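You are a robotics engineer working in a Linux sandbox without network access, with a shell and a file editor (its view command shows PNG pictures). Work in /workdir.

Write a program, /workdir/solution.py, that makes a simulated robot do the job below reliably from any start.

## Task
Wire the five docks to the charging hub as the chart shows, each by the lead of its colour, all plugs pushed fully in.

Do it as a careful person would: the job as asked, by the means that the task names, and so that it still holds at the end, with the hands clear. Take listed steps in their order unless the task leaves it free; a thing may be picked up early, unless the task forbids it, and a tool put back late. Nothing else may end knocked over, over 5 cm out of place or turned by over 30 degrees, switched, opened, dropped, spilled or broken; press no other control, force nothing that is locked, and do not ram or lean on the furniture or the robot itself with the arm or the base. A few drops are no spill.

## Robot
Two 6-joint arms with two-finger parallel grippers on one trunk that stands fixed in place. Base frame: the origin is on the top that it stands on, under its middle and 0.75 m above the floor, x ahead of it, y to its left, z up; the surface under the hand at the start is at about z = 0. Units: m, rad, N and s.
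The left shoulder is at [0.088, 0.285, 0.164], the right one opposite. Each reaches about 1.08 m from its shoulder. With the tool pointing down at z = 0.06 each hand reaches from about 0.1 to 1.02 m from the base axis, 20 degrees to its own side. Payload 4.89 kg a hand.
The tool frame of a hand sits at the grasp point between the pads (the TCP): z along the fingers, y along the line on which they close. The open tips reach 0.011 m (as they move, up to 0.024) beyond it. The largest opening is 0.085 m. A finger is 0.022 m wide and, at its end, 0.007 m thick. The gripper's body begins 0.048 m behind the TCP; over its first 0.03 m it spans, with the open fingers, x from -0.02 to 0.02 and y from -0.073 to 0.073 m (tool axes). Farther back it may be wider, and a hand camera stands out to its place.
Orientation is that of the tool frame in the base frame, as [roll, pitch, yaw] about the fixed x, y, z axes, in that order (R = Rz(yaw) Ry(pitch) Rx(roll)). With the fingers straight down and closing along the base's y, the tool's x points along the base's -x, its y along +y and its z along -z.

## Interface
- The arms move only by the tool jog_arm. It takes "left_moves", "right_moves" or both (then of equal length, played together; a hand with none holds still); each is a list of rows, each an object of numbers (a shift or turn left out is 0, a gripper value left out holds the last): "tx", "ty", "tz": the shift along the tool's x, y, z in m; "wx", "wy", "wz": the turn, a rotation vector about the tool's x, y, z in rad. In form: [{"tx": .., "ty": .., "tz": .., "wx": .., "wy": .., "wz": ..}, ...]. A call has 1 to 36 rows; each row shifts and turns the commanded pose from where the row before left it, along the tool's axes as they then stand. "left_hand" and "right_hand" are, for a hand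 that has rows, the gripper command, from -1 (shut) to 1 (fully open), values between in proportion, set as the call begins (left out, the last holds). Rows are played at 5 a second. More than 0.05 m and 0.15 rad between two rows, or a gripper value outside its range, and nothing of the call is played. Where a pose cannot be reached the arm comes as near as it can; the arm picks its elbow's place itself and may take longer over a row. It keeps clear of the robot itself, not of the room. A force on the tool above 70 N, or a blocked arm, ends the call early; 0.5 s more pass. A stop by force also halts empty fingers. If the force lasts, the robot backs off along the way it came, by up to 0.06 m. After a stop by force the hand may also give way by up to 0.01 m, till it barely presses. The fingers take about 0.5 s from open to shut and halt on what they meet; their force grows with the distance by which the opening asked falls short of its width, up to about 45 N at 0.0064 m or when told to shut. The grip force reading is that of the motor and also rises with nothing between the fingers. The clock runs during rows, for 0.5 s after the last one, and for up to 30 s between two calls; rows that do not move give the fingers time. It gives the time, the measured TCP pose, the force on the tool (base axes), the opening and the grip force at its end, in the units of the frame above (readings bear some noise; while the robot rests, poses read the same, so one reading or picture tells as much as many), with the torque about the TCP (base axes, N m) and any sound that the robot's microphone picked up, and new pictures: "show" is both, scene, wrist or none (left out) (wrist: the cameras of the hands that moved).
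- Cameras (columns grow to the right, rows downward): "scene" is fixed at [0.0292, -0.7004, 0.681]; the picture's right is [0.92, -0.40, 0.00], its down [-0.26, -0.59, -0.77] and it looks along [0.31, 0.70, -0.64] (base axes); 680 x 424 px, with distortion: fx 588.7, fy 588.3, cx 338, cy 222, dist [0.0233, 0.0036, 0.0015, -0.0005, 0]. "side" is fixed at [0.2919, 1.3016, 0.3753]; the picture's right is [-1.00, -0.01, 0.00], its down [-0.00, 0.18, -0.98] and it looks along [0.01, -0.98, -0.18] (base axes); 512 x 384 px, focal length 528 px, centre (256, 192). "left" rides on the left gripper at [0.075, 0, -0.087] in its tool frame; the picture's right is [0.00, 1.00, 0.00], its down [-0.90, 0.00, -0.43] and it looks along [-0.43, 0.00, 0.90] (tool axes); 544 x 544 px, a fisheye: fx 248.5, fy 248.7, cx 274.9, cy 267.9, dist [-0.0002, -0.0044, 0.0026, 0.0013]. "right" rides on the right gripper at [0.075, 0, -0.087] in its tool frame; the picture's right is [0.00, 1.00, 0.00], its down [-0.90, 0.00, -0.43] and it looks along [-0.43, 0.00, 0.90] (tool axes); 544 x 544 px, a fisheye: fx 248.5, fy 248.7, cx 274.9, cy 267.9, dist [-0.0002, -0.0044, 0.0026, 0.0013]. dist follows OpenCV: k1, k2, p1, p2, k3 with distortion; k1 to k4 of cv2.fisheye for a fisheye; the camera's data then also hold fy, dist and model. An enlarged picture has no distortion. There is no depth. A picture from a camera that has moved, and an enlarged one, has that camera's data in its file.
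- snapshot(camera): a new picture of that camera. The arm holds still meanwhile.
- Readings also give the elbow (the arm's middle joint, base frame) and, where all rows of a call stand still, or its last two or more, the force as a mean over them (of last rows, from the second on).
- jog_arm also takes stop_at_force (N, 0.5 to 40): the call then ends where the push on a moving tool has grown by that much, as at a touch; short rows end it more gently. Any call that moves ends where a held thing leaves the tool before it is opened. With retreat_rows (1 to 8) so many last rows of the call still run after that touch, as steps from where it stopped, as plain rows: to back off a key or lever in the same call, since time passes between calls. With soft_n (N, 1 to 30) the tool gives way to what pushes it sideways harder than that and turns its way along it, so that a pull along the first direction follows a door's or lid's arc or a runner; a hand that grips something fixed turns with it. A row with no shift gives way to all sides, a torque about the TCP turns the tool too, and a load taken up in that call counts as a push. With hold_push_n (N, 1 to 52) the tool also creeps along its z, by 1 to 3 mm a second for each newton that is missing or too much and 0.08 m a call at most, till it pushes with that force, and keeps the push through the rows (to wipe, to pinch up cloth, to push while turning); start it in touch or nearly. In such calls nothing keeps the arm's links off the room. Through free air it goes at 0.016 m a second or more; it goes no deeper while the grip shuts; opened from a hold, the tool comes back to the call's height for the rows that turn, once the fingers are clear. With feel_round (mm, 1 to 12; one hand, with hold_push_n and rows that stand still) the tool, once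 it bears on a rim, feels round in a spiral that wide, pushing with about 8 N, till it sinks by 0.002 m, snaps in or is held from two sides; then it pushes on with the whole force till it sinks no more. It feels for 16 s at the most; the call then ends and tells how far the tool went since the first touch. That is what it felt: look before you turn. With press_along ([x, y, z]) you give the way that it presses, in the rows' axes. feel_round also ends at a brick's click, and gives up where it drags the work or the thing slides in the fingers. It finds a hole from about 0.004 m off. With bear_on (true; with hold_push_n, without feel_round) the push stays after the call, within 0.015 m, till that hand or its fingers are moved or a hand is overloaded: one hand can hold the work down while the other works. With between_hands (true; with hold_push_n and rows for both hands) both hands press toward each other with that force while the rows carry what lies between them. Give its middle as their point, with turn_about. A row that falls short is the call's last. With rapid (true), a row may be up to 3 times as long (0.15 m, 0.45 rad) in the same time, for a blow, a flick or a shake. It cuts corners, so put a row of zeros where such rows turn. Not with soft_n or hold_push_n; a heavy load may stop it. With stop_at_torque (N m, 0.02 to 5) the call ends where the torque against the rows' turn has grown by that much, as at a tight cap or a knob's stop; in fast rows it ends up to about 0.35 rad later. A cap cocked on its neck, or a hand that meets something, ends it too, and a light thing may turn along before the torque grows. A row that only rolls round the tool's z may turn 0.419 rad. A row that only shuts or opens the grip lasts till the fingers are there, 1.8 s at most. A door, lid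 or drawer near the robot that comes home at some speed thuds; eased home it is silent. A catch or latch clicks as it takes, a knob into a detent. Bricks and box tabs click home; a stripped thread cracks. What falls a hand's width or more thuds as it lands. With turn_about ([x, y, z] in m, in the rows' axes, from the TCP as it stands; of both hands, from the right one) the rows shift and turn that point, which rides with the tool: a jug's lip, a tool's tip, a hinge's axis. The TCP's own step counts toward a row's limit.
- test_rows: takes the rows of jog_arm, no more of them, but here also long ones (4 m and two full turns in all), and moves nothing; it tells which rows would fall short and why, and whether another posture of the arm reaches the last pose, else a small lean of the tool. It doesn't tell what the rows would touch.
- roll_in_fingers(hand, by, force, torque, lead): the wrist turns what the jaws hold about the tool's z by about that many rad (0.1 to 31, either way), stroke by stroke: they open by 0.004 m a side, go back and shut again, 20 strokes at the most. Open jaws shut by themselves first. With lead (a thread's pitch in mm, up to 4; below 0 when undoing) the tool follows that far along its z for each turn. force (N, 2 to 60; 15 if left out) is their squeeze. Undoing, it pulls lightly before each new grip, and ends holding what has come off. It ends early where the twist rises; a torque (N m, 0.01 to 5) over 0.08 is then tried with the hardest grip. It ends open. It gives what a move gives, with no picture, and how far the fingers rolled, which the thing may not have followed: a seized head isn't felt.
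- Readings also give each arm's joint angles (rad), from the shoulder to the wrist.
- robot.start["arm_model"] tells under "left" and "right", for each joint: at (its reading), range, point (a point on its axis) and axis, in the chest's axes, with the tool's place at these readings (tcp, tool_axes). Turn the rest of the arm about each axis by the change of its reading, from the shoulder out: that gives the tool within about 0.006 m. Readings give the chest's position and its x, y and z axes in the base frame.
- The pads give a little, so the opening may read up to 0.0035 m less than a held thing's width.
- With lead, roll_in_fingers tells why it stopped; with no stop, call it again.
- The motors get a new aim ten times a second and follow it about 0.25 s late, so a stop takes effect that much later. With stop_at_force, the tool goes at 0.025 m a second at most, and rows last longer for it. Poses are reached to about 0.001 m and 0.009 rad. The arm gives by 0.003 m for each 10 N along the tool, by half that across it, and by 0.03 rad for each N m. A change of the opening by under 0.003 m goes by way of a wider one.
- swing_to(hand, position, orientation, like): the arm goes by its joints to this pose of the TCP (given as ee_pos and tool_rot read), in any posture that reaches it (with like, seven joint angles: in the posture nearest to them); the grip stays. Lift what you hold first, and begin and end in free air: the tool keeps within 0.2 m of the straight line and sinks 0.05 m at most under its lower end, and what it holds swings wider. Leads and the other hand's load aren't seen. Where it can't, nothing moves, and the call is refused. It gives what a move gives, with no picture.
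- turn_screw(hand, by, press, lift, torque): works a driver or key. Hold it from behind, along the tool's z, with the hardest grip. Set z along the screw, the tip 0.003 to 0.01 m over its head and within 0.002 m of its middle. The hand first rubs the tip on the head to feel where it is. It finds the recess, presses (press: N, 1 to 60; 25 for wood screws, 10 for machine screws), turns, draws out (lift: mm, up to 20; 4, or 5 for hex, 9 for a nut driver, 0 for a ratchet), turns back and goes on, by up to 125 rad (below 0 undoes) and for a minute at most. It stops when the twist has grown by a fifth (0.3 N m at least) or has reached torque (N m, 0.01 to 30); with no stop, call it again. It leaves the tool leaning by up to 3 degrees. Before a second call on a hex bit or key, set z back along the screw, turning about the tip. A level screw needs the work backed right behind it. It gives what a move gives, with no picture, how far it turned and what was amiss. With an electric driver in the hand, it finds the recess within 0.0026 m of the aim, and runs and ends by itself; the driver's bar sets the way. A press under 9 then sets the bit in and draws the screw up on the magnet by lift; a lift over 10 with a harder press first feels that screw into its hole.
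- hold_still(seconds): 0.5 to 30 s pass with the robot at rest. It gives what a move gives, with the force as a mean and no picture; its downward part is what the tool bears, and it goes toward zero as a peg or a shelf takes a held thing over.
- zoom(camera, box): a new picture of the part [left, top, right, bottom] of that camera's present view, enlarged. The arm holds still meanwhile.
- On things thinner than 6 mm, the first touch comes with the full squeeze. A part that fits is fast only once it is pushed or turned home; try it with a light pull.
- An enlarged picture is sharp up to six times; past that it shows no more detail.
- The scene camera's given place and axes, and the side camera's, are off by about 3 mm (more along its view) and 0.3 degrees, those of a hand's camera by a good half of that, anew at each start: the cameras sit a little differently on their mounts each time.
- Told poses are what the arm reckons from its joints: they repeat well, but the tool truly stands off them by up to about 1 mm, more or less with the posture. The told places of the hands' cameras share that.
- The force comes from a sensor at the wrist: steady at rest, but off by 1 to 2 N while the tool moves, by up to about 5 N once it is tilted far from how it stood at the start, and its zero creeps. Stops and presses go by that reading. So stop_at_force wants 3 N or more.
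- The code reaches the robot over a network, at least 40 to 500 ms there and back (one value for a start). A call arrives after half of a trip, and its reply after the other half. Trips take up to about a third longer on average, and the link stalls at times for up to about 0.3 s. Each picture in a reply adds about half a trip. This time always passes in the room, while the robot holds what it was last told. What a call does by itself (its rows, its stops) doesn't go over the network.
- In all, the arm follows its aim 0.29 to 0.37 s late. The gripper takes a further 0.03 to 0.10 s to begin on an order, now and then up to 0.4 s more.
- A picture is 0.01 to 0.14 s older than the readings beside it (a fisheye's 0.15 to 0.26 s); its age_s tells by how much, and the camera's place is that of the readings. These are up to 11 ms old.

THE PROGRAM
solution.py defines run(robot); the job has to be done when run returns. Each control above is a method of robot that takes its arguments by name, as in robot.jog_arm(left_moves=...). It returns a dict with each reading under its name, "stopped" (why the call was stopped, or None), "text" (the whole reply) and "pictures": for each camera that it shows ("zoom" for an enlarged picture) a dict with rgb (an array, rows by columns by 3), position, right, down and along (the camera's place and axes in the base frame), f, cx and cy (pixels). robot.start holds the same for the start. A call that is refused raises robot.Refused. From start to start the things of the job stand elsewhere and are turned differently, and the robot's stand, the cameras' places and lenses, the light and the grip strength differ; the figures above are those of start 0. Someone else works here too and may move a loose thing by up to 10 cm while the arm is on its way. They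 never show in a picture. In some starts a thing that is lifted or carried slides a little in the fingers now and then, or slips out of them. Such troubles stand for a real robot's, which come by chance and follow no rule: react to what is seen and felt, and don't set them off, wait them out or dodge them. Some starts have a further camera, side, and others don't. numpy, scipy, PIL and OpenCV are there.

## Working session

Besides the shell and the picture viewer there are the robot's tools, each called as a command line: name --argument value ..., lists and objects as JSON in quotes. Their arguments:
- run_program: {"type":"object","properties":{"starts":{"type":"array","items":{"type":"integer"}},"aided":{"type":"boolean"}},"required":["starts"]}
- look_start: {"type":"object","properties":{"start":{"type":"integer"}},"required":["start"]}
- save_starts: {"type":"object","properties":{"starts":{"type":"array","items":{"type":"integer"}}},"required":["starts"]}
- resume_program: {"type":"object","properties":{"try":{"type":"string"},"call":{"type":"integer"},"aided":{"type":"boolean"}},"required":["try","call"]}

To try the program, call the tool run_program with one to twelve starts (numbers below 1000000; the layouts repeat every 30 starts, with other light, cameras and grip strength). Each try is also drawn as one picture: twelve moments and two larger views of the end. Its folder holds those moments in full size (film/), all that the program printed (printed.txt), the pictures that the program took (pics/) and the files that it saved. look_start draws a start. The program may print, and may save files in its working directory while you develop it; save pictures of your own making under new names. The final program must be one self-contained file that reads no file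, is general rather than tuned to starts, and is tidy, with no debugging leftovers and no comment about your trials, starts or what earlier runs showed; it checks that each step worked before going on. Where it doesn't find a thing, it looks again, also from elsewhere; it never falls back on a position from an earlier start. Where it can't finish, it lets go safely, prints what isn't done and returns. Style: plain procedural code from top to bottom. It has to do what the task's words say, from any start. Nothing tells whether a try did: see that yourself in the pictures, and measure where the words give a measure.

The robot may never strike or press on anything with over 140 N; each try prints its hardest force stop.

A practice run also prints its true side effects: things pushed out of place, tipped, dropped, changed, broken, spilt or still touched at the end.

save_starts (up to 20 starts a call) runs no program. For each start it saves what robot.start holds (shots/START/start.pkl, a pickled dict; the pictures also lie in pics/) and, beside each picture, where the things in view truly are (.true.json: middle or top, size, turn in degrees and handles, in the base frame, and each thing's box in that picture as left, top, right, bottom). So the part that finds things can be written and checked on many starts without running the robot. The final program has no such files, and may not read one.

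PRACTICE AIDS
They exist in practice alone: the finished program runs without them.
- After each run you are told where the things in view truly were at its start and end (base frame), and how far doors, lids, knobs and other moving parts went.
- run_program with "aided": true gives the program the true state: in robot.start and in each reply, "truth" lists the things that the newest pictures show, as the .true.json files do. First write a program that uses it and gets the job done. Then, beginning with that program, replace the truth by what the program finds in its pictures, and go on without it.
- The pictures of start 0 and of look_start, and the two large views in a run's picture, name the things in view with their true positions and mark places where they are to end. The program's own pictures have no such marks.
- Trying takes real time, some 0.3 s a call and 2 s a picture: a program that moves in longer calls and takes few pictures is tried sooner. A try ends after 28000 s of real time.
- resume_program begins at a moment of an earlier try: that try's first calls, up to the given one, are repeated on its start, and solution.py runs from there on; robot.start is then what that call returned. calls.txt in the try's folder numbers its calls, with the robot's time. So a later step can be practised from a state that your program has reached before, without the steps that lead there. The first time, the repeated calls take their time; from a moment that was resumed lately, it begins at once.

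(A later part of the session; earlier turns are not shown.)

View /workdir/w/sc0.png

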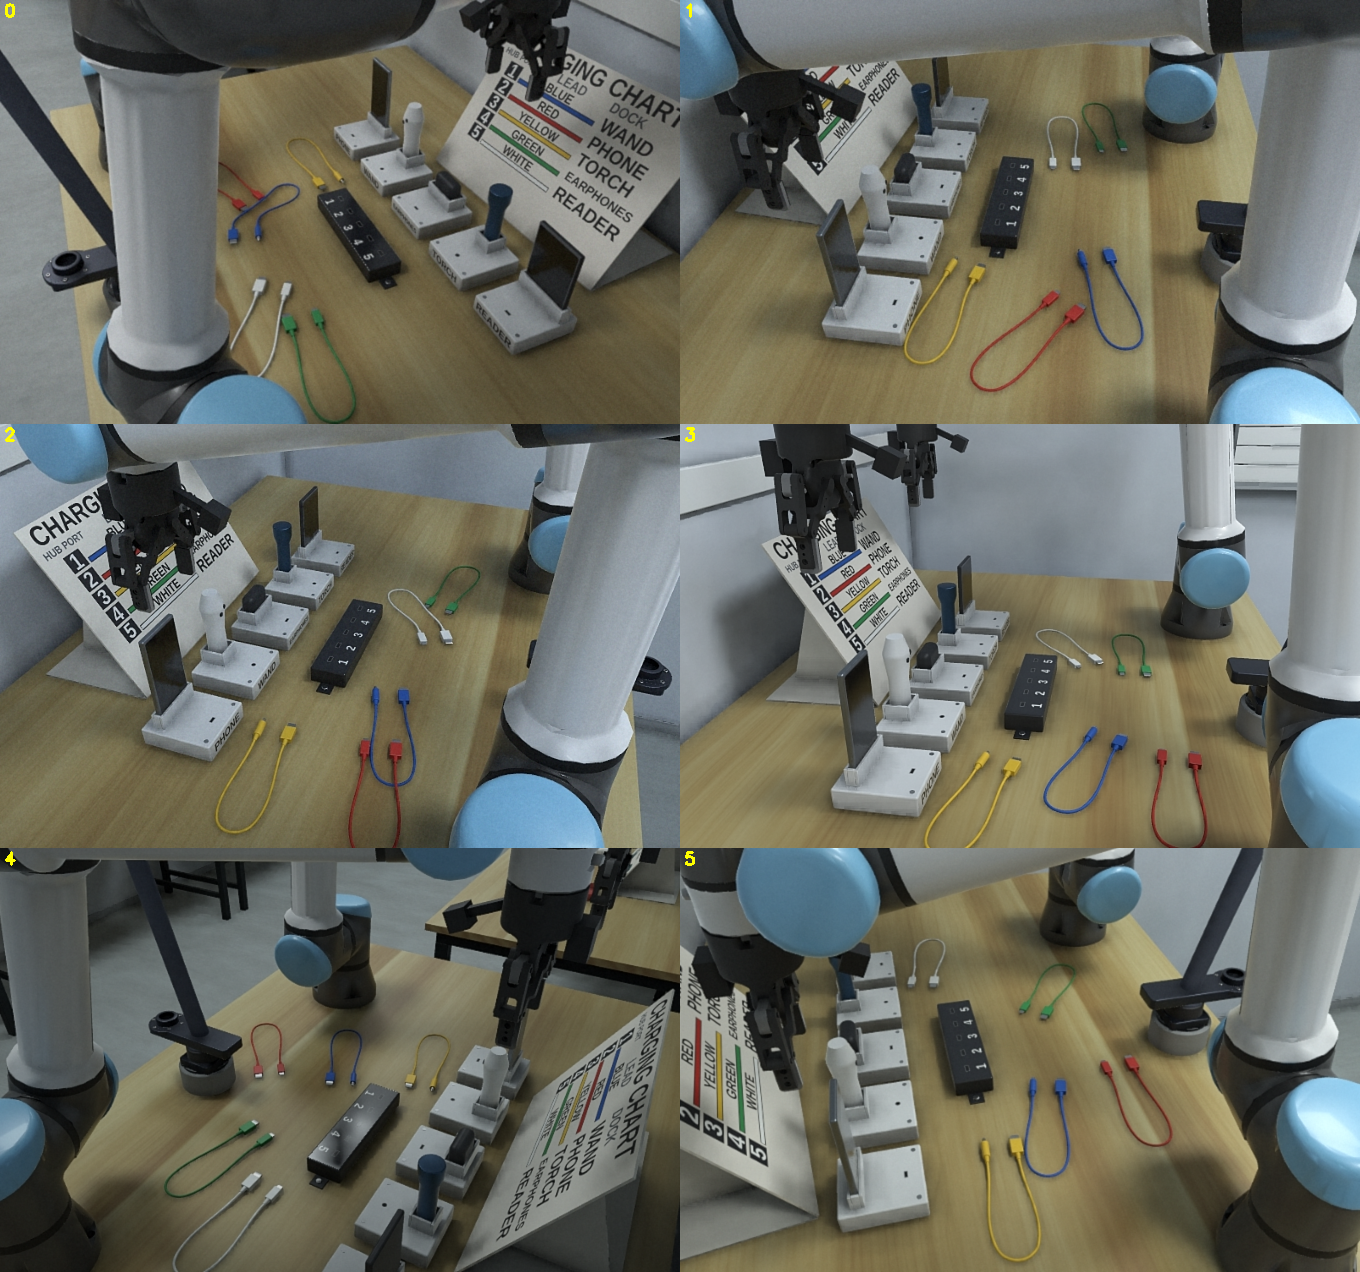

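View /workdir/w/sc1.png

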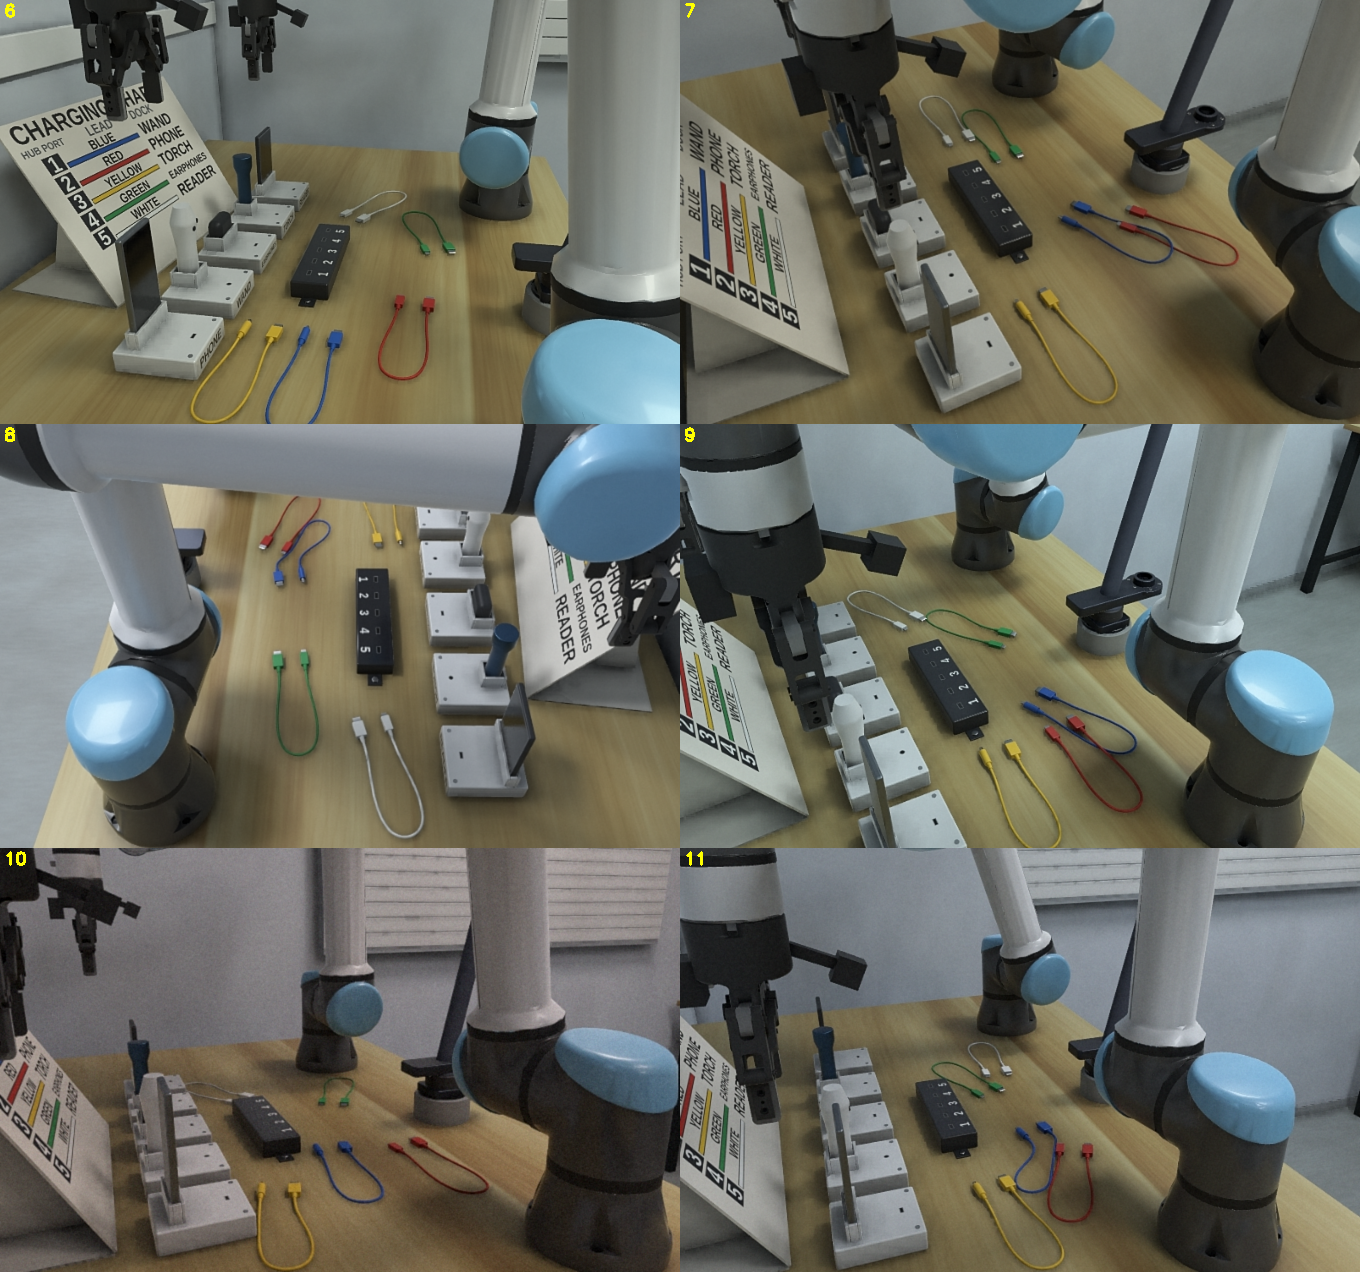

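View /workdir/w/sc2.png

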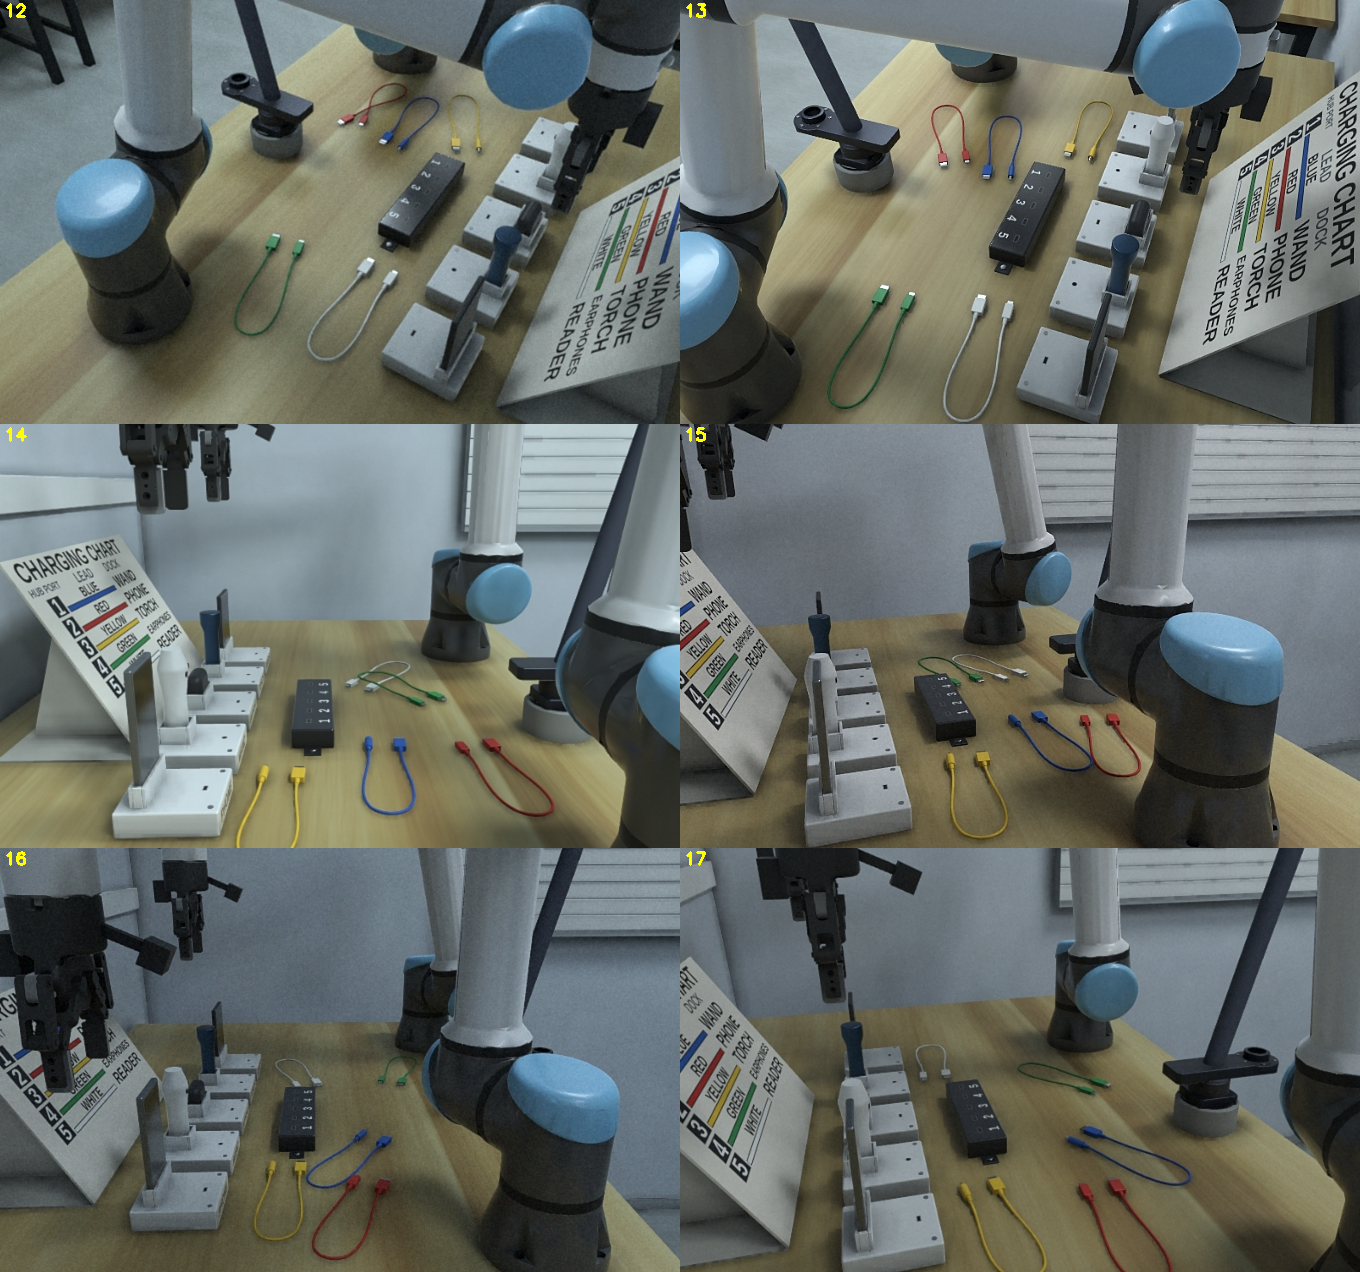

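View /workdir/w/sc3.png

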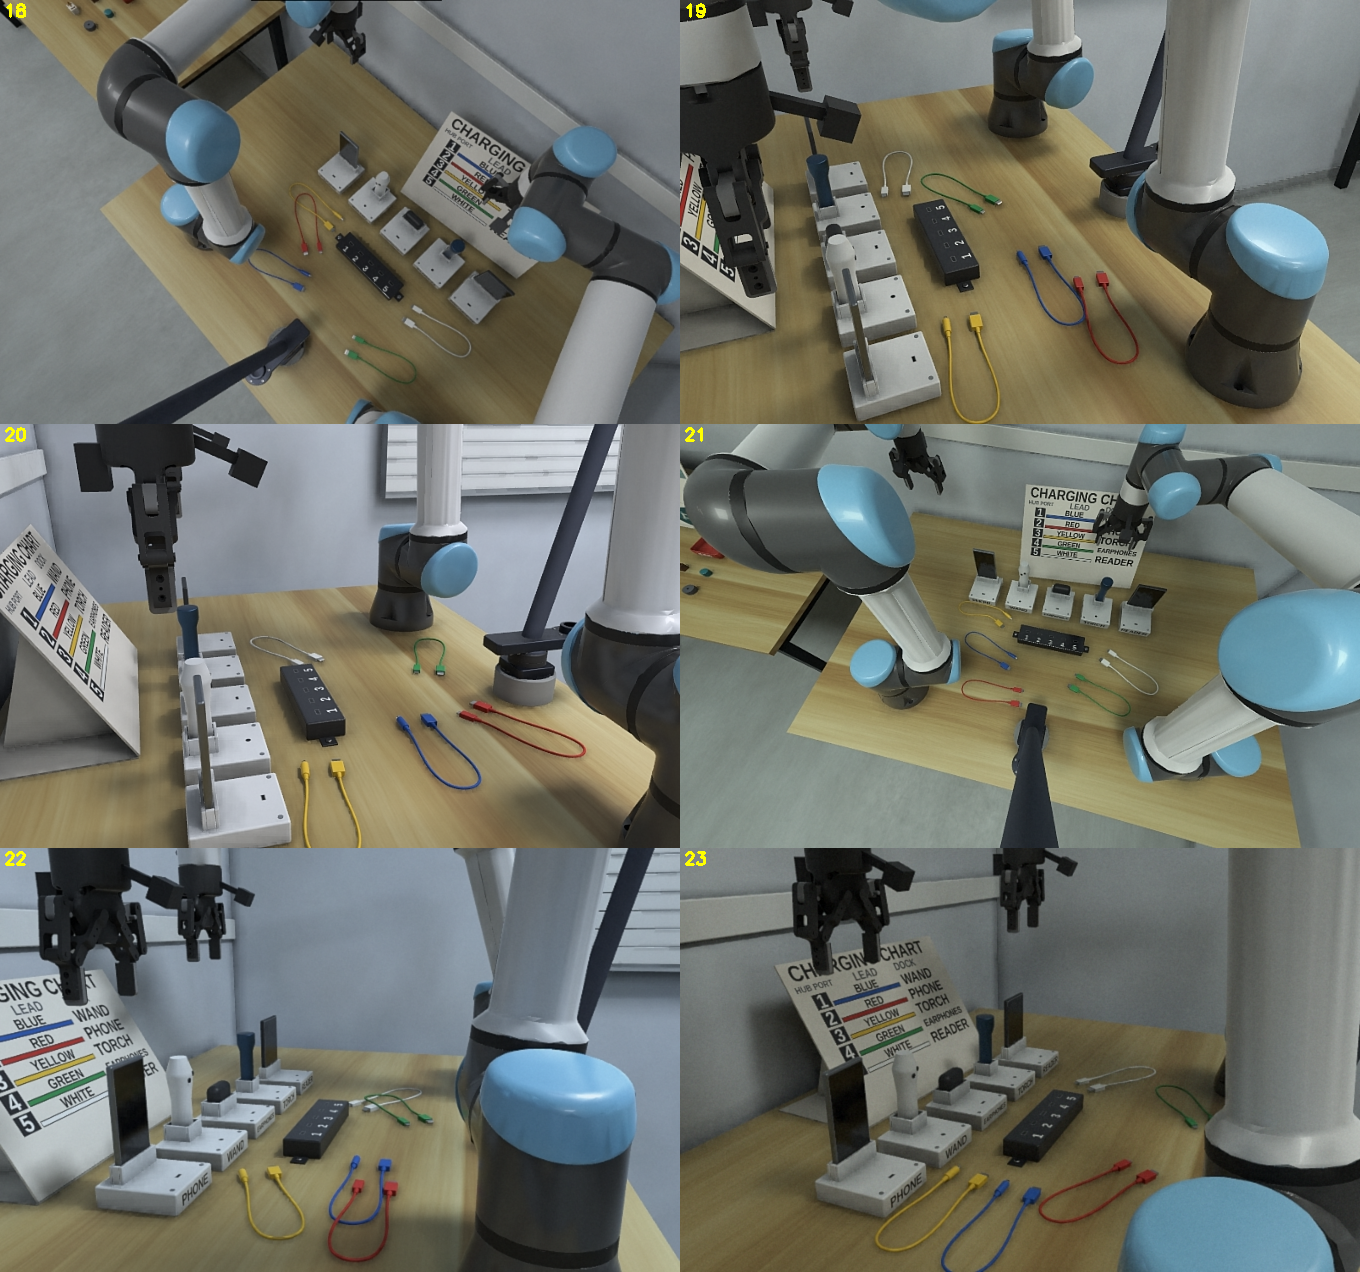

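View /workdir/w/sc4.png

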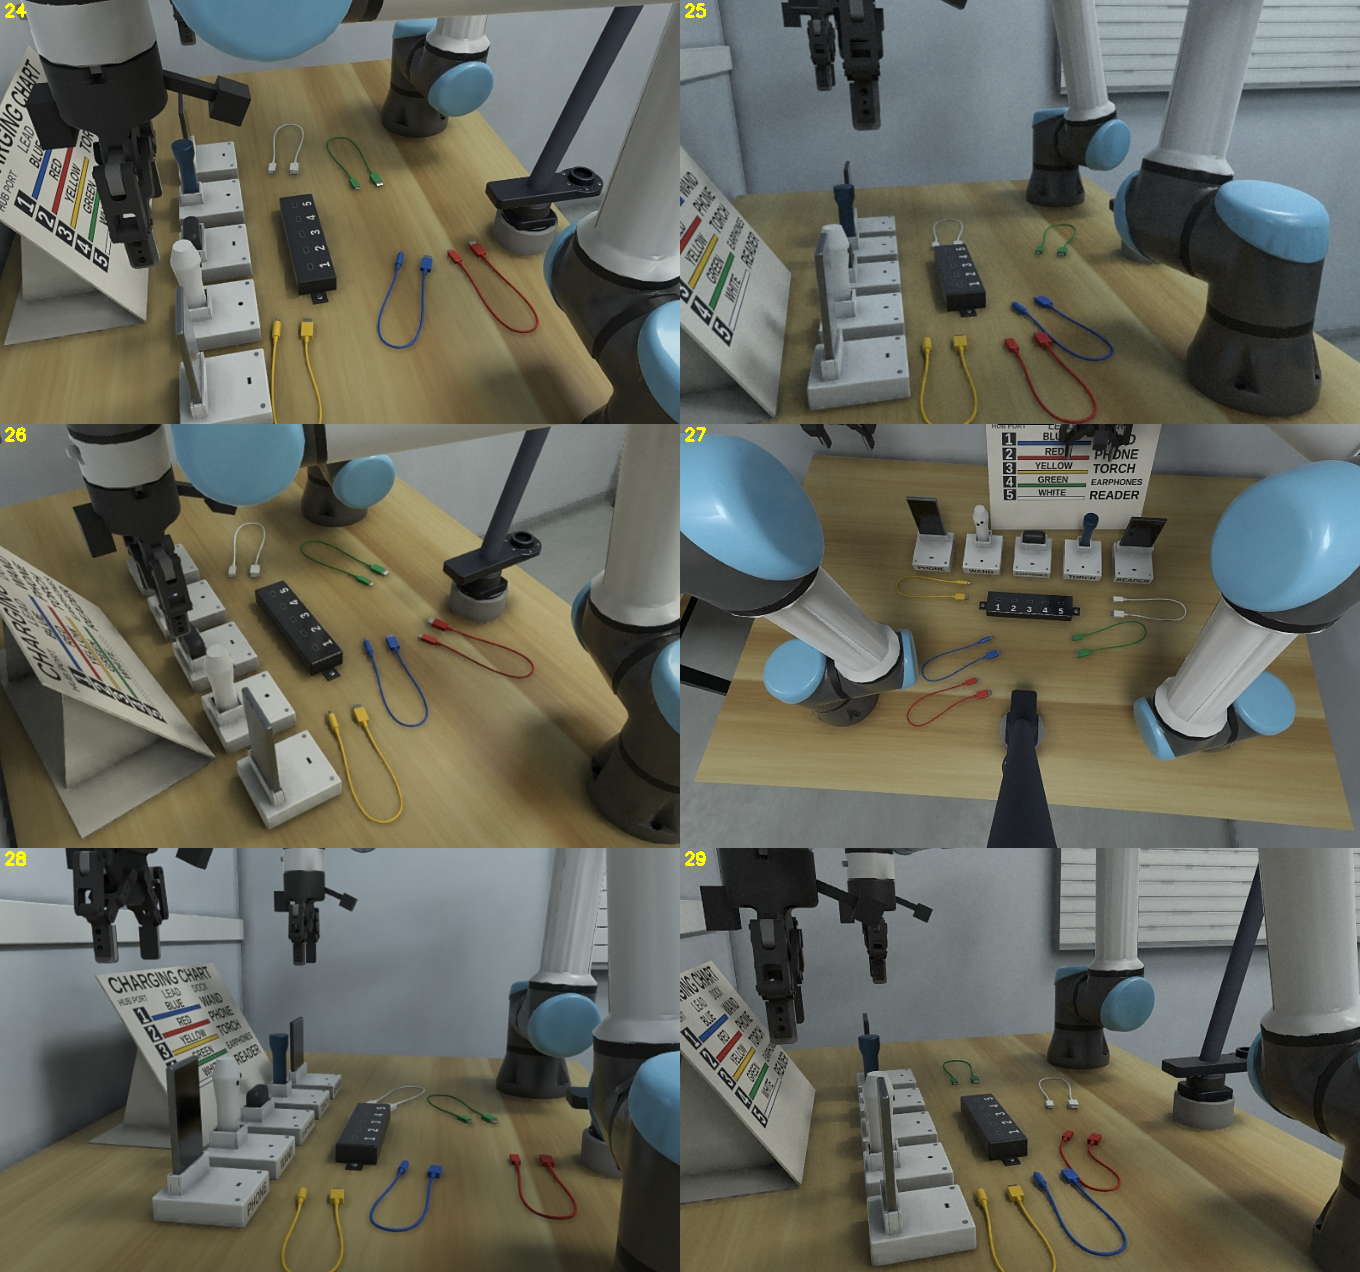

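```bash
cd /workdir; cat > w/truth.py <<'E'
import json,glob
def things(i):
    d={}
    for f in sorted(glob.glob(f'/workdir/shots/{i}/pics/*.true.json')):
        for t in json.load(open(f))['things']: d[t['name']]=t
    return d
E
cd w; python3 -c "
from truth import *
import pickle
for i in range(30):
    d=things(i)
    s=pickle.load(open(f'../shots/{i}/start.pkl','rb'))
    print(i,'torch',d.get('docked torch',{}).get('centre'),d.get('docked torch',{}).get('yaw'),' | '.join(f\"{c[0]} {d[c+' wide plug']['centre'][:2]} {d[c+' wide plug']['yaw']:.0f}\" for c in ['red','blue','yellow','green','white'] if c+' wide plug' in d), [n for n in d if 'plug' not in n and 'lead' not in n and 'torch' not in n], list(s['pictures']))
"
```

```text
0 torch [0.548, -0.135, 0.088] -90.0 r [0.205, 0.17] -163 | b [0.171, 0.091] 164 | y [0.368, 0.175] -178 | g [0.191, -0.142] -5 | w [0.174, -0.049] -33 [] ['scene', 'right', 'left', 'side']
1 torch None None r [0.238, 0.133] 147 | b [0.191, 0.008] -163 | y [0.39, 0.076] 168 | g [0.176, -0.317] 14 | w [0.262, -0.241] 7 ['docked phone'] ['scene', 'right', 'left', 'side']
2 torch None None r [0.225, 0.167] -167 | b [0.243, 0.052] -162 | y [0.382, 0.188] -174 | g [0.219, -0.228] -10 | w [0.212, -0.132] 26 ['docked phone'] ['scene', 'right', 'left', 'side']
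3 torch None None r [0.123, 0.103] 175 | b [0.225, 0.073] 162 | y [0.369, 0.158] 169 | g [0.177, -0.173] 4 | w [0.271, -0.208] 33 ['docked phone'] ['scene', 'right', 'left', 'side']
4 torch None None r [0.068, 0.065] -141 | b [0.201, 0.113] -155 | y [0.337, 0.181] -168 | g [0.148, -0.078] -13 | w [0.228, -0.176] -3 ['docked phone'] ['scene', 'right', 'left', 'side']
5 torch None None r [0.105, 0.053] 179 | b [0.235, 0.081] 165 | y [0.331, 0.186] 176 | g [0.201, -0.123] -35 | w [0.39, -0.274] -13 ['docked phone'] ['scene', 'right', 'left', 'side']
6 torch None None r [0.186, 0.001] 177 | b [0.309, 0.112] 179 | y [0.394, 0.112] 177 | g [0.156, -0.199] 17 | w [0.325, -0.302] -28 ['docked reader'] ['scene', 'right', 'left', 'side']
7 torch [0.498, -0.185, 0.088] -90.0 r [0.091, 0.068] -147 | b [0.17, 0.017] -151 | y [0.318, 0.169] -177 | g [0.2, -0.183] 0 | w [0.261, -0.273] 0 [] ['scene', 'right', 'left', 'side']
8 torch None None r [0.165, 0.107] 159 | b [0.195, 0.008] -169 | y [0.382, 0.116] -173 | g [0.208, -0.188] 8 | w [0.342, -0.316] 15 ['docked phone'] ['scene', 'right', 'left', 'side']
9 torch None None r [0.167, 0.177] -177 | b [0.173, 0.093] -154 | y [0.282, 0.182] 175 | g [0.156, -0.104] 40 | w [0.29, -0.237] 24 ['charging chart'] ['scene', 'right', 'left', 'side']
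10 torch None None r [0.104, 0.101] -175 | b [0.221, 0.073] 175 | y [0.34, 0.183] 162 | g [0.133, -0.135] -28 | w [0.3, -0.244] 36 ['docked reader'] ['scene', 'right', 'left', 'side']
11 torch None None r [0.129, 0.185] 153 | b [0.165, 0.094] -171 | y [0.277, 0.226] -174 | g [0.196, -0.087] 20 | w [0.15, -0.155] -4 ['docked phone'] ['scene', 'right', 'left', 'side']
12 torch [0.498, -0.135, 0.088] -90.0 r [0.078, 0.136] -16 | b [0.176, 0.127] -178 | y [0.299, 0.181] -153 | g [0.155, -0.222] 17 | w [0.31, -0.186] 1 [] ['scene', 'right', 'left', 'side']
13 torch [0.498, -0.135, 0.088] -90.0 r [0.116, 0.083] -149 | b [0.208, 0.08] -164 | y [0.331, 0.193] -178 | g [0.165, -0.238] 5 | w [0.311, -0.205] 7 [] ['scene', 'right', 'left', 'side']
14 torch None None r [0.116, 0.061] -171 | b [0.246, 0.058] 176 | y [0.386, 0.144] 177 | g [0.158, -0.137] 33 | w [0.262, -0.186] -32 ['docked phone'] ['scene', 'right', 'left', 'side']
15 torch None None r [0.02, 0.124] 165 | b [0.126, 0.078] -174 | y [0.249, 0.19] 173 | g [0.178, -0.136] 15 | w [0.091, -0.139] 23 ['docked phone'] ['scene', 'right', 'left', 'side']
16 torch [0.548, -0.085, 0.088] -90.0 r [0.241, 0.277] 159 | b [0.223, 0.135] 148 | y [0.361, 0.221] 178 | g [0.154, -0.147] -19 | w [0.337, -0.147] 18 [] ['scene', 'right', 'left', 'side']
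17 torch None None r [0.218, 0.14] 177 | b [0.192, -0.01] -147 | y [0.374, 0.093] -174 | g [0.109, -0.186] 35 | w [0.384, -0.305] -3 ['docked phone'] ['scene', 'right', 'left', 'side']
18 torch [0.498, -0.135, 0.088] -90.0 r [0.221, 0.172] 149 | b [0.129, 0.1] -161 | y [0.319, 0.172] -179 | g [0.112, -0.142] 21 | w [0.286, -0.192] 13 [] ['scene', 'right', 'left', 'side']
19 torch [0.548, -0.135, 0.088] -90.0 r [0.154, 0.192] 164 | b [0.212, 0.092] 176 | y [0.379, 0.21] 171 | g [0.24, -0.108] 27 | w [0.389, -0.208] -14 [] ['scene', 'right', 'left', 'side']
20 torch None None r [0.096, 0.036] -150 | b [0.201, 0.055] 180 | y [0.375, 0.147] 171 | g [0.098, -0.122] -25 | w [0.312, -0.244] 26 ['docked phone'] ['scene', 'right', 'left', 'side']
21 torch [0.498, -0.135, 0.088] -90.0 r [0.083, 0.069] -177 | b [0.196, 0.131] 160 | y [0.346, 0.19] 149 | g [0.172, -0.104] -18 | w [0.282, -0.19] -27 [] ['scene', 'right', 'left', 'side']
22 torch None None r [0.22, 0.195] -179 | b [0.239, 0.118] -179 | y [0.388, 0.178] -150 | g [0.197, -0.111] 33 | w [0.302, -0.154] -31 ['docked phone'] ['scene', 'right', 'left', 'side']
23 torch None None r [0.182, -0.01] 154 | b [0.311, 0.102] -179 | y [0.395, 0.098] 176 | g [0.113, -0.243] 32 | w [0.341, -0.307] -31 ['docked phone'] ['scene', 'right', 'left', 'side']
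24 torch [0.548, -0.185, 0.088] -90.0 r [0.091, 0.023] -170 | b [0.186, 0.039] 154 | y [0.398, 0.133] 168 | g [0.204, -0.212] 7 | w [0.353, -0.283] -13 [] ['scene', 'right', 'left', 'side']
25 torch [0.548, -0.085, 0.088] -90.0 r [0.282, 0.281] -174 | b [0.25, 0.167] -161 | y [0.392, 0.265] 177 | g [0.156, -0.042] -25 | w [0.346, -0.123] -8 [] ['scene', 'right', 'left', 'side']
26 torch None None r [0.095, 0.016] -152 | b [0.193, 0.014] 165 | y [0.323, 0.122] 167 | g [0.102, -0.176] 20 | w [0.311, -0.294] -29 ['docked phone'] ['scene', 'right', 'left', 'side']
27 torch [0.498, -0.135, 0.088] -90.0 r [0.081, 0.099] -162 | b [0.183, 0.085] -155 | y [0.338, 0.185] 179 | g [0.203, -0.142] 19 | w [0.316, -0.233] 0 [] ['scene', 'right', 'left', 'side']
28 torch [0.548, -0.185, 0.088] -90.0 r [0.098, 0.01] -178 | b [0.256, 0.077] 172 | y [0.374, 0.178] -171 | g [0.166, -0.183] 28 | w [0.345, -0.222] -22 [] ['scene', 'right', 'left', 'side']
29 torch [0.548, -0.185, 0.088] -90.0 r [0.222, 0.039] 142 | b [0.305, 0.146] -180 | y [0.39, 0.171] 177 | g [0.333, -0.331] -3 | w [0.191, -0.127] -14 [] ['scene', 'right', 'left', 'side']
```

```bash
cd /workdir; cat > w/lib0.py <<'E'
import numpy as np, cv2, pickle, time
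from scipy.spatial.transform import Rotation as Rot
np.set_printoptions(precision=4, suppress=True, linewidth=160)
S = {}
def unit(v):
    v=np.asarray(v,float); return v/np.linalg.norm(v)
def pose(hand):
    r=S['last']
    return np.array(r[hand+'_ee_pos']), Rot.from_euler('xyz', r[hand+'_tool_rot']).as_matrix()
def frame(z, x):
    z=unit(z); x=np.asarray(x,float); x=unit(x-z*(x@z)); return np.c_[x,np.cross(z,x),z]
def rows_between(p,R,p1,R1,step=0.04,turn=0.14):
    rv=Rot.from_matrix(R.T@R1).as_rotvec()
    n=max(1,int(np.ceil(max(np.linalg.norm(p1-p)/step,np.linalg.norm(rv)/turn))))
    out=[]
    for i in range(n):
        Ri=R@Rot.from_rotvec(rv*i/n).as_matrix()
        t=Ri.T@(p1-p)/n
        out.append(dict(tx=t[0],ty=t[1],tz=t[2],wx=rv[0]/n,wy=rv[1]/n,wz=rv[2]/n))
    return [{k:float(v) for k,v in r.items()} for r in out]
def go(hand,p1,R1=None,step=0.04,turn=0.14,**kw):
    p,R=pose(hand)
    if R1 is None: R1=R
    rows=rows_between(p,R,np.asarray(p1,float),R1,step,turn)
    while rows:
        r=S['robot'].jog_arm(**{hand+'_moves':rows[:36]},**kw); S['last']=r; rows=rows[36:]
        if r['stopped']: print('STOPPED',r['stopped']); break
    p,R=pose(hand)
    print(hand,'t',r['clock'],'at',p,'err mm',(p-p1)*1e3,'deg',np.degrees(Rot.from_matrix(R@R1.T).as_rotvec()),'F',r[hand+'_force'],'w',r[hand+'_grip_width'],r[hand+'_finger_force'])
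    return r
def keep(name,pic):
    pickle.dump(pic,open(name+'.pkl','wb')); return pic
def snap(cam):
    r=S['robot'].snapshot(camera=cam); return r['pictures'][cam]
def project(pic,P):
    P=np.atleast_2d(P)-pic['position']
    c=np.c_[P@pic['right'],P@pic['down'],P@pic['along']]
    fy=pic.get('fy',pic['f'])
    if pic.get('model')=='fisheye':
        r=np.hypot(c[:,0],c[:,1])+1e-12; th=np.arctan2(r,c[:,2]); k=pic['dist']
        d=th*(1+k[0]*th**2+k[1]*th**4+k[2]*th**6+k[3]*th**8)
        x,y=c[:,0]/r*d,c[:,1]/r*d
    else:
        x,y=c[:,0]/c[:,2],c[:,1]/c[:,2]
        if pic.get('model')=='radial':
            k=pic['dist']; r2=x*x+y*y; g=1+k[0]*r2+k[1]*r2**2+k[4]*r2**3
            x,y=x*g+2*k[2]*x*y+k[3]*(r2+2*x*x),y*g+k[2]*(r2+2*y*y)+2*k[3]*x*y
    return np.c_[pic['cx']+pic['f']*x,pic['cy']+fy*y]
def zoom_at(cam,pic,P,half):
    u,v=project(pic,P)[0]
    r=S['robot'].zoom(camera=cam,box=[int(u-half),int(v-half),int(u+half),int(v+half)])
    z=r['pictures']['zoom']; print('zoom',u,v,{k:(x if k!='rgb' else x.shape) for k,x in z.items()})
    return z
E
cat w/lib0.py > solution.py; cat >> solution.py <<'E'
def run(robot):
    S['robot']=robot; S['last']=robot.start
    D=frame([0,0,-1],[-1,0,0])
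    t=time.time()
    r=go('right',[0.42,-0.035,0.2],D,show='wrist'); print(r['text']); print(r.keys())
    pic=r['pictures']['right']
    z=zoom_at('right',pic,[0.37,-0.035,0.03],100)
    r=go('right',[0.42,-0.035,0.09],D,show='wrist')
    pic=r['pictures']['right']
    z=zoom_at('right',pic,[0.38,-0.035,0.03],45)
    z=zoom_at('right',pic,[0.49,-0.135,0.03],45)
    z=zoom_at('right',pic,[0.49,-0.035,0.03],45)
    r=go('right',[0.26,-0.13,0.07],D,show='wrist')
    pic=r['pictures']['right']
    z=zoom_at('right',pic,[0.21,-0.14,0.0],60)
    r=go('right',[0.26,-0.2,0.2],D)
    r=go('left',[0.36,0.25,0.25],D)
    r=go('left',[0.39,0.13,0.06],frame([0,0,-1],[0,-1,0]),show='wrist')
    pic=r['pictures']['left']
    z=zoom_at('left',pic,[0.39,0.17,0.0],60)
    r=go('left',[0.3,0.15,0.3],D)
    r=go('left',[0.3,0.12,0.3],frame([0,-1,0],[0,0,1]),show='both')
    pic=r['pictures']['left']
    z=zoom_at('left',pic,[0.26,-0.2,0.29],100)
    print(time.time()-t)
E
```

```text
(no output)
```

run_program --starts '[0]' --aided true

```text
start 0: the program ran to its end; ended at 24 s after 15 calls; force stops 0; side effects: none; picture: runs/004_start0/film.png
truly, at the start (base frame, m): red charging lead middle [0.196, 0.275, 0.002]; red wide plug middle [0.205, 0.17, 0.005], turned -163.0 degrees; red small plug middle [0.247, 0.185, 0.004], turned -163.0 degrees; blue charging lead middle [0.259, 0.153, 0.004]; blue wide plug middle [0.171, 0.091, 0.005], turned 164.0 degrees; blue small plug middle [0.213, 0.078, 0.006], turned 164.0 degrees; green charging lead middle [0.204, -0.246, 0.002]; green wide plug middle [0.191, -0.142, 0.005], turned -5.0 degrees; green small plug middle [0.235, -0.147, 0.004], turned -5.0 degrees; yellow charging lead middle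 [0.386, 0.278, 0.002]; yellow wide plug middle [0.368, 0.175, 0.005], turned -178.0 degrees; yellow small plug middle [0.412, 0.176, 0.006], turned -178.0 degrees; white charging lead middle [0.137, -0.147, 0.002]; white wide plug middle [0.174, -0.049, 0.005], turned -33.0 degrees; white small plug middle [0.21, -0.074, 0.004], turned -33.0 degrees; docked torch middle [0.548, -0.135, 0.088], turned -90.0 degrees
truly, at the end (base frame, m): red charging lead middle [0.196, 0.275, 0.002]; red wide plug middle [0.205, 0.17, 0.005], turned -163.0 degrees; red small plug middle [0.247, 0.185, 0.004], turned -163.0 degrees; blue charging lead middle [0.259, 0.153, 0.004]; blue wide plug middle [0.171, 0.091, 0.005], turned 164.0 degrees; blue small plug middle [0.213, 0.078, 0.006], turned 164.0 degrees; green charging lead middle [0.204, -0.246, 0.002]; green wide plug middle [0.191, -0.142, 0.005], turned -5.0 degrees; green small plug middle [0.235, -0.147, 0.004], turned -5.0 degrees; yellow charging lead middle [0.386, 0.278, 0.002]; yellow wide plug middle [0.368, 0.175, 0.005], turned -178.0 degrees; yellow small plug middle [0.412, 0.176, 0.006], turned -178.0 degrees; white charging lead middle [0.137, -0.147, 0.002]; white wide plug middle [0.174, -0.049, 0.005], turned -33.0 degrees; white small plug middle [0.21, -0.074, 0.004], turned -33.0 degrees; docked torch middle [0.548, -0.135, 0.088], turned -90.0 degrees
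.0348,  0.1769]), 'right': array([-0.0008,  1.    ,  0.0025]), 'down': array([ 0.9019, -0.0004,  0.4321]), 'along': array([ 0.4321,  0.0026, -0.9019]), 'f': 1399.1, 'cx': 283.8, 'cy': 588.3, 'age_s': 0.214, 'rgb': (544, 544, 3)}
zoom 160.09130528510983 344.81794249749294 {'position': array([ 0.3448, -0.0348,  0.177 ]), 'right': array([-0.0008,  1.    ,  0.0024]), 'down': array([ 0.9018, -0.0004,  0.4322]), 'along': array([ 0.4322,  0.0026, -0.9018]), 'f': 1001.1, 'cx': 834.6, 'cy': -108.6, 'age_s': 0.23, 'rgb': (544, 544, 3)}
zoom 274.0298515644718 350.61455953882245 {'position': array([ 0.3448, -0.0348,  0.177 ]), 'right': array([-0.0008,  1.    ,  0.0025]), 'down': array([ 0.9018, -0.0004,  0.4321]), 'along': array([ 0.4321,  0.0026, -0.9018]), 'f': 1301.5, 'cx': 277.2, 'cy': -196.0, 'age_s': 0.199, 'rgb': (544, 544, 3)}
right t 7.2 at [ 0.2595 -0.129   0.0704] err mm [-0.5  1.   0.4] deg [ 0.2058 -0.2292 -0.0335] F [0.4, -0.7, -0.4] w 0.0851 0.1
zoom 255.73197024999124 196.38093851229905 {'position': array([ 0.1847, -0.1286,  0.1572]), 'right': array([-0.0007,  1.    ,  0.0027]), 'down': array([ 0.9016, -0.0004,  0.4325]), 'along': array([ 0.4325,  0.0027, -0.9016]), 'f': 965.9, 'cx': 363.9, 'cy': 590.1, 'age_s': 0.221, 'rgb': (544, 544, 3)}
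right t 9.4 at [ 0.2598 -0.1997  0.1997] err mm [-0.2  0.3 -0.3] deg [ 0.3205  0.2864 -0.0241] F [-0.5, 0.1, -0.4] w 0.0851 0.0
left t 11.8 at [0.3601 0.2503 0.2498] err mm [ 0.1  0.3 -0.2] deg [ 0.0913 -0.1146  0.0234] F [-0.6, 0.3, -0.3] w 0.0851 0.0
left t 15.1 at [0.3891 0.1289 0.0604] err mm [-0.9 -1.1  0.4] deg [ 0.1146  0.3204 -0.0113] F [-0.5, 0.0, -0.1] w 0.0851 0.0
zoom 272.98360811728446 322.6316066006936 {'position': array([0.3891, 0.0539, 0.1473]), 'right': array([-1.    ,  0.0005,  0.0037]), 'down': array([0.002 , 0.9017, 0.4323]), 'along': array([-0.0031,  0.4323, -0.9017]), 'f': 1023.6, 'cx': 285.4, 'cy': 25.4, 'age_s': 0.21, 'rgb': (544, 544, 3)}
left t 18.9 at [0.2993 0.1513 0.2996] err mm [-0.7  1.3 -0.4] deg [-0.2058 -0.1147  0.0338] F [0.1, 0.4, -0.1] w 0.0851 0.0
left t 22.9 at [0.2996 0.12   0.3001] err mm [-0.4  0.   0.1] deg [ 0.0544 -0.0874 -0.035 ] F [2.7, 1.7, 2.0] w 0.0851 0.1
zoom 298.8015492073967 207.52687123739253 {'position': array([0.2992, 0.2074, 0.3748]), 'right': array([-1.    ,  0.0011, -0.0031]), 'down': array([ 0.0032,  0.4327, -0.9015]), 'along': array([ 0.0003, -0.9015, -0.4327]), 'f': 531.9, 'cx': 200.3, 'cy': 450.1, 'age_s': 0.217, 'rgb': (544, 544, 3)}
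28.48761224746704
```

```bash
cd /workdir; ls -R runs/004_start0; head -c 5000 runs/004_start0/printed.txt; cat runs/004_start0/calls.txt | cut -c1-200; cd w; python3 -c "
from montage import *
import glob
fs=sorted(glob.glob('../runs/004_start0/pics/*.png'))
fs=[f for f in fs if '000_' not in f]
print(fs)
cv2.imwrite('m1.png',montage(fs[:6],3,1,[f.split('/')[-1] for f in fs[:6]]))
cv2.imwrite('m2.png',montage(fs[6:],3,1,[f.split('/')[-1] for f in fs[6:]]))
"
```

```text
runs/004_start0:
calls.txt
film
film.png
pics
printed.txt
solution.py

runs/004_start0/film:
00_0s.png
01_0s.png
02_5s.png
03_5s.png
04_12s.png
05_12s.png
06_19s.png
07_19s.png
08_23s.png
09_23s.png
10_24s.png
11_24s.png

runs/004_start0/pics:
000_left.json
000_left.png
000_right.json
000_right.png
000_scene.json
000_scene.png
000_side.json
000_side.png
001_right.json
001_right.png
002_zoom.json
002_zoom.png
003_right.json
003_right.png
004_zoom.json
004_zoom.png
005_zoom.json
005_zoom.png
006_zoom.json
006_zoom.png
008_right.json
008_right.png
009_zoom.json
009_zoom.png
013_left.json
013_left.png
014_zoom.json
014_zoom.png
017_left.json
017_left.png
017_scene.json
017_scene.png
018_zoom.json
018_zoom.png
right t 1.9 at [ 0.4202 -0.0346  0.2001] err mm [0.2 0.4 0.1] deg [-0.0339 -0.1146  0.0339] F [0.0, -0.3, 0.4] w 0.0851 0.0
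clock: 1.9
left_ee_pos: [0.569, 0.3872, 0.3358]
left_tool_rot: [3.142, 0.0, 3.142]
left_force: [0.2, -0.1, -0.3]
left_torque: [0.01, 0.04, -0.01]
left_grip_width: 0.0851
left_finger_force: 0.0
left_joint angles: [-0.201, 0.002, 0.0, 1.599, 1.599, 1.571, -0.201]
left_elbow: [0.0622, 0.4128, 0.589]
right_ee_pos: [0.4202, -0.0346, 0.2001]
right_tool_rot: [-3.141, 0.002, -3.141]
right_force: [0.0, -0.3, 0.4]
right_torque: [0.03, -0.01, 0.01]
right_grip_width: 0.0851
right_finger_force: 0.0
right_joint angles: [0.564, 0.108, 0.0, 1.841, 1.95, 1.573, 0.564]
right_elbow: [0.095, -0.39, 0.5868]
right joints allow a turn about the tool's z of: [2.443, -3.491]
chest position: [0.0, 0.0, 0.1639]
chest axes: [[1.0, 0.0, 0.0], [0.0, 1.0, 0.0], [0.0, 0.0, 1.0]]
dict_keys(['stopped', 'text', 'clock', 'left_ee_pos', 'left_tool_rot', 'left_force', 'left_torque', 'left_grip_width', 'left_finger_force', 'left_joint angles', 'left_elbow', 'right_ee_pos', 'right_tool_rot', 'right_force', 'right_torque', 'right_grip_width', 'right_finger_force', 'right_joint angles', 'right_elbow', "right joints allow a turn about the tool's z of", 'chest position', 'chest axes', 'truth', 'pictures'])
zoom 273.6310671634618 180.22358802896667 {'position': array([ 0.3454, -0.0339,  0.2869]), 'right': array([-0.0006,  1.    ,  0.0028]), 'down': array([ 0.9017, -0.0007,  0.4324]), 'along': array([ 0.4324,  0.0029, -0.9017]), 'f': 501.0, 'cx': 277.8, 'cy': 514.9, 'age_s': 0.201, 'rgb': (544, 544, 3)}
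right t 3.9 at [ 0.4198 -0.0355  0.0896] err mm [-0.2 -0.5 -0.4] deg [-0.034 -0.     0.034] F [-0.2, -0.1, -0.4] w 0.0851 0.1
zoom 273.88796967894666 215.12842955127002 {'position': array([ 0.3449, -0.0348,  0.1769]), 'right': array([-0.0008,  1.    ,  0.0025]), 'down': array([ 0.9019, -0.0004,  0.4321]), 'along': array([ 0.4321,  0.0026, -0.9019]), 'f': 1399.1, 'cx': 283.8, 'cy': 588.3, 'age_s': 0.214, 'rgb': (544, 544, 3)}
zoom 160.09130528510983 344.81794249749294 {'position': array([ 0.3448, -0.0348,  0.177 ]), 'right': array([-0.0008,  1.    ,  0.0024]), 'down': array([ 0.9018, -0.0004,  0.4322]), 'along': array([ 0.4322,  0.0026, -0.9018]), 'f': 1001.1, 'cx': 834.6, 'cy': -108.6, 'age_s': 0.23, 'rgb': (544, 544, 3)}
zoom 274.0298515644718 350.61455953882245 {'position': array([ 0.3448, -0.0348,  0.177 ]), 'right': array([-0.0008,  1.    ,  0.0025]), 'down': array([ 0.9018, -0.0004,  0.4321]), 'along': array([ 0.4321,  0.0026, -0.9018]), 'f': 1301.5, 'cx': 277.2, 'cy': -196.0, 'age_s': 0.199, 'rgb': (544, 544, 3)}
right t 7.2 at [ 0.2595 -0.129   0.0704] err mm [-0.5  1.   0.4] deg [ 0.2058 -0.2292 -0.0335] F [0.4, -0.7, -0.4] w 0.0851 0.1
zoom 255.73197024999124 196.38093851229905 {'position': array([ 0.1847, -0.1286,  0.1572]), 'right': array([-0.0007,  1.    ,  0.0027]), 'down': array([ 0.9016, -0.0004,  0.4325]), 'along': array([ 0.4325,  0.0027, -0.9016]), 'f': 965.9, 'cx': 363.9, 'cy': 590.1, 'age_s': 0.221, 'rgb': (544, 544, 3)}
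right t 9.4 at [ 0.2598 -0.1997  0.1997] err mm [-0.2  0.3 -0.3] deg [ 0.3205  0.2864 -0.0241] F [-0.5, 0.1, -0.4] w 0.0851 0.0
left t 11.8 at [0.3601 0.2503 0.2498] err mm [ 0.1  0.3 -0.2] deg [ 0.0913 -0.1146  0.0234] F [-0.6, 0.3, -0.3] w 0.0851 0.0
left t 15.1 at [0.3891 0.1289 0.0604] err mm [-0.9 -1.1  0.4] deg [ 0.1146  0.3204 -0.0113] F [-0.5, 0.0, -0.1] w 0.0851 0.0
zoom 272.98360811728446 322.6316066006936 {'position': array([0.3891, 0.0539, 0.1473]), 'right': array([-1.    ,  0.0005,  0.0037]), 'down': array([0.002 , 0.9017, 0.4323]), 'along': array([-0.0031,  0.4323, -0.9017]), 'f': 1023.6, 'cx': 285.4, 'cy': 25.4, 'age_s': 0.21, 'rgb': (544, 544, 3)}
left t 18.9 at [0.2993 0.1513 0.2996] err mm [-0.7  1.3 -0.4] deg [-0.2058 -0.1147  0.0338] F [0.1, 0.4, -0.1] w 0.0851 0.0
left t 22.9 at [0.2996 0.12   0.3001] err mm [-0.4  0.   0.1] deg [ 0.0544 -0.0874 -0.035 ] F [2.7, 1.7, 2.0] w 0.0851 0.1
zoom 298.8015492073967 207.52687123739253 {'position': array([0.2992, 0.2074, 0.3748]), 'right': array([-1.    ,  0.0011, -0.0031]), 'down': array([ 0.0032,  0.4327, -0.9015]), 'along': array([ 0.0003, -0.9015, -0.4327]), 'f': 531.9, 'cx': 200.3, 'cy': 450.1, 'age_s': 0.217, 'rgb': (544, 544, 3)}
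28.48761224746704
1 1.9 s jog_arm
2 2.2 s zoom
3 3.9 s jog_arm
4 4.3 s zoom
5 4.7 s zoom
6 5.1 s zoom
7 7.2 s jog_arm
8 7.6 s zoom
9 9.4 s jog_arm
10 11.8 s jog_arm
11 15.1 s jog_arm
12 15.5 s zoom
13 18.9 s jog_arm
14 22.9 s jog_arm
15 23.5 s zoom
['../runs/004_start0/pics/001_right.png', '../runs/004_start0/pics/002_zoom.png', '../runs/004_start0/pics/003_right.png', '../runs/004_start0/pics/004_zoom.png', '../runs/004_start0/pics/005_zoom.png', '../runs/004_start0/pics/006_zoom.png', '../runs/004_start0/pics/008_right.png', '../runs/004_start0/pics/009_zoom.png', '../runs/004_start0/pics/013_left.png', '../runs/004_start0/pics/014_zoom.png', '../runs/004_start0/pics/017_left.png', '../runs/004_start0/pics/017_scene.png', '../runs/004_start0/pics/018_zoom.png']
```

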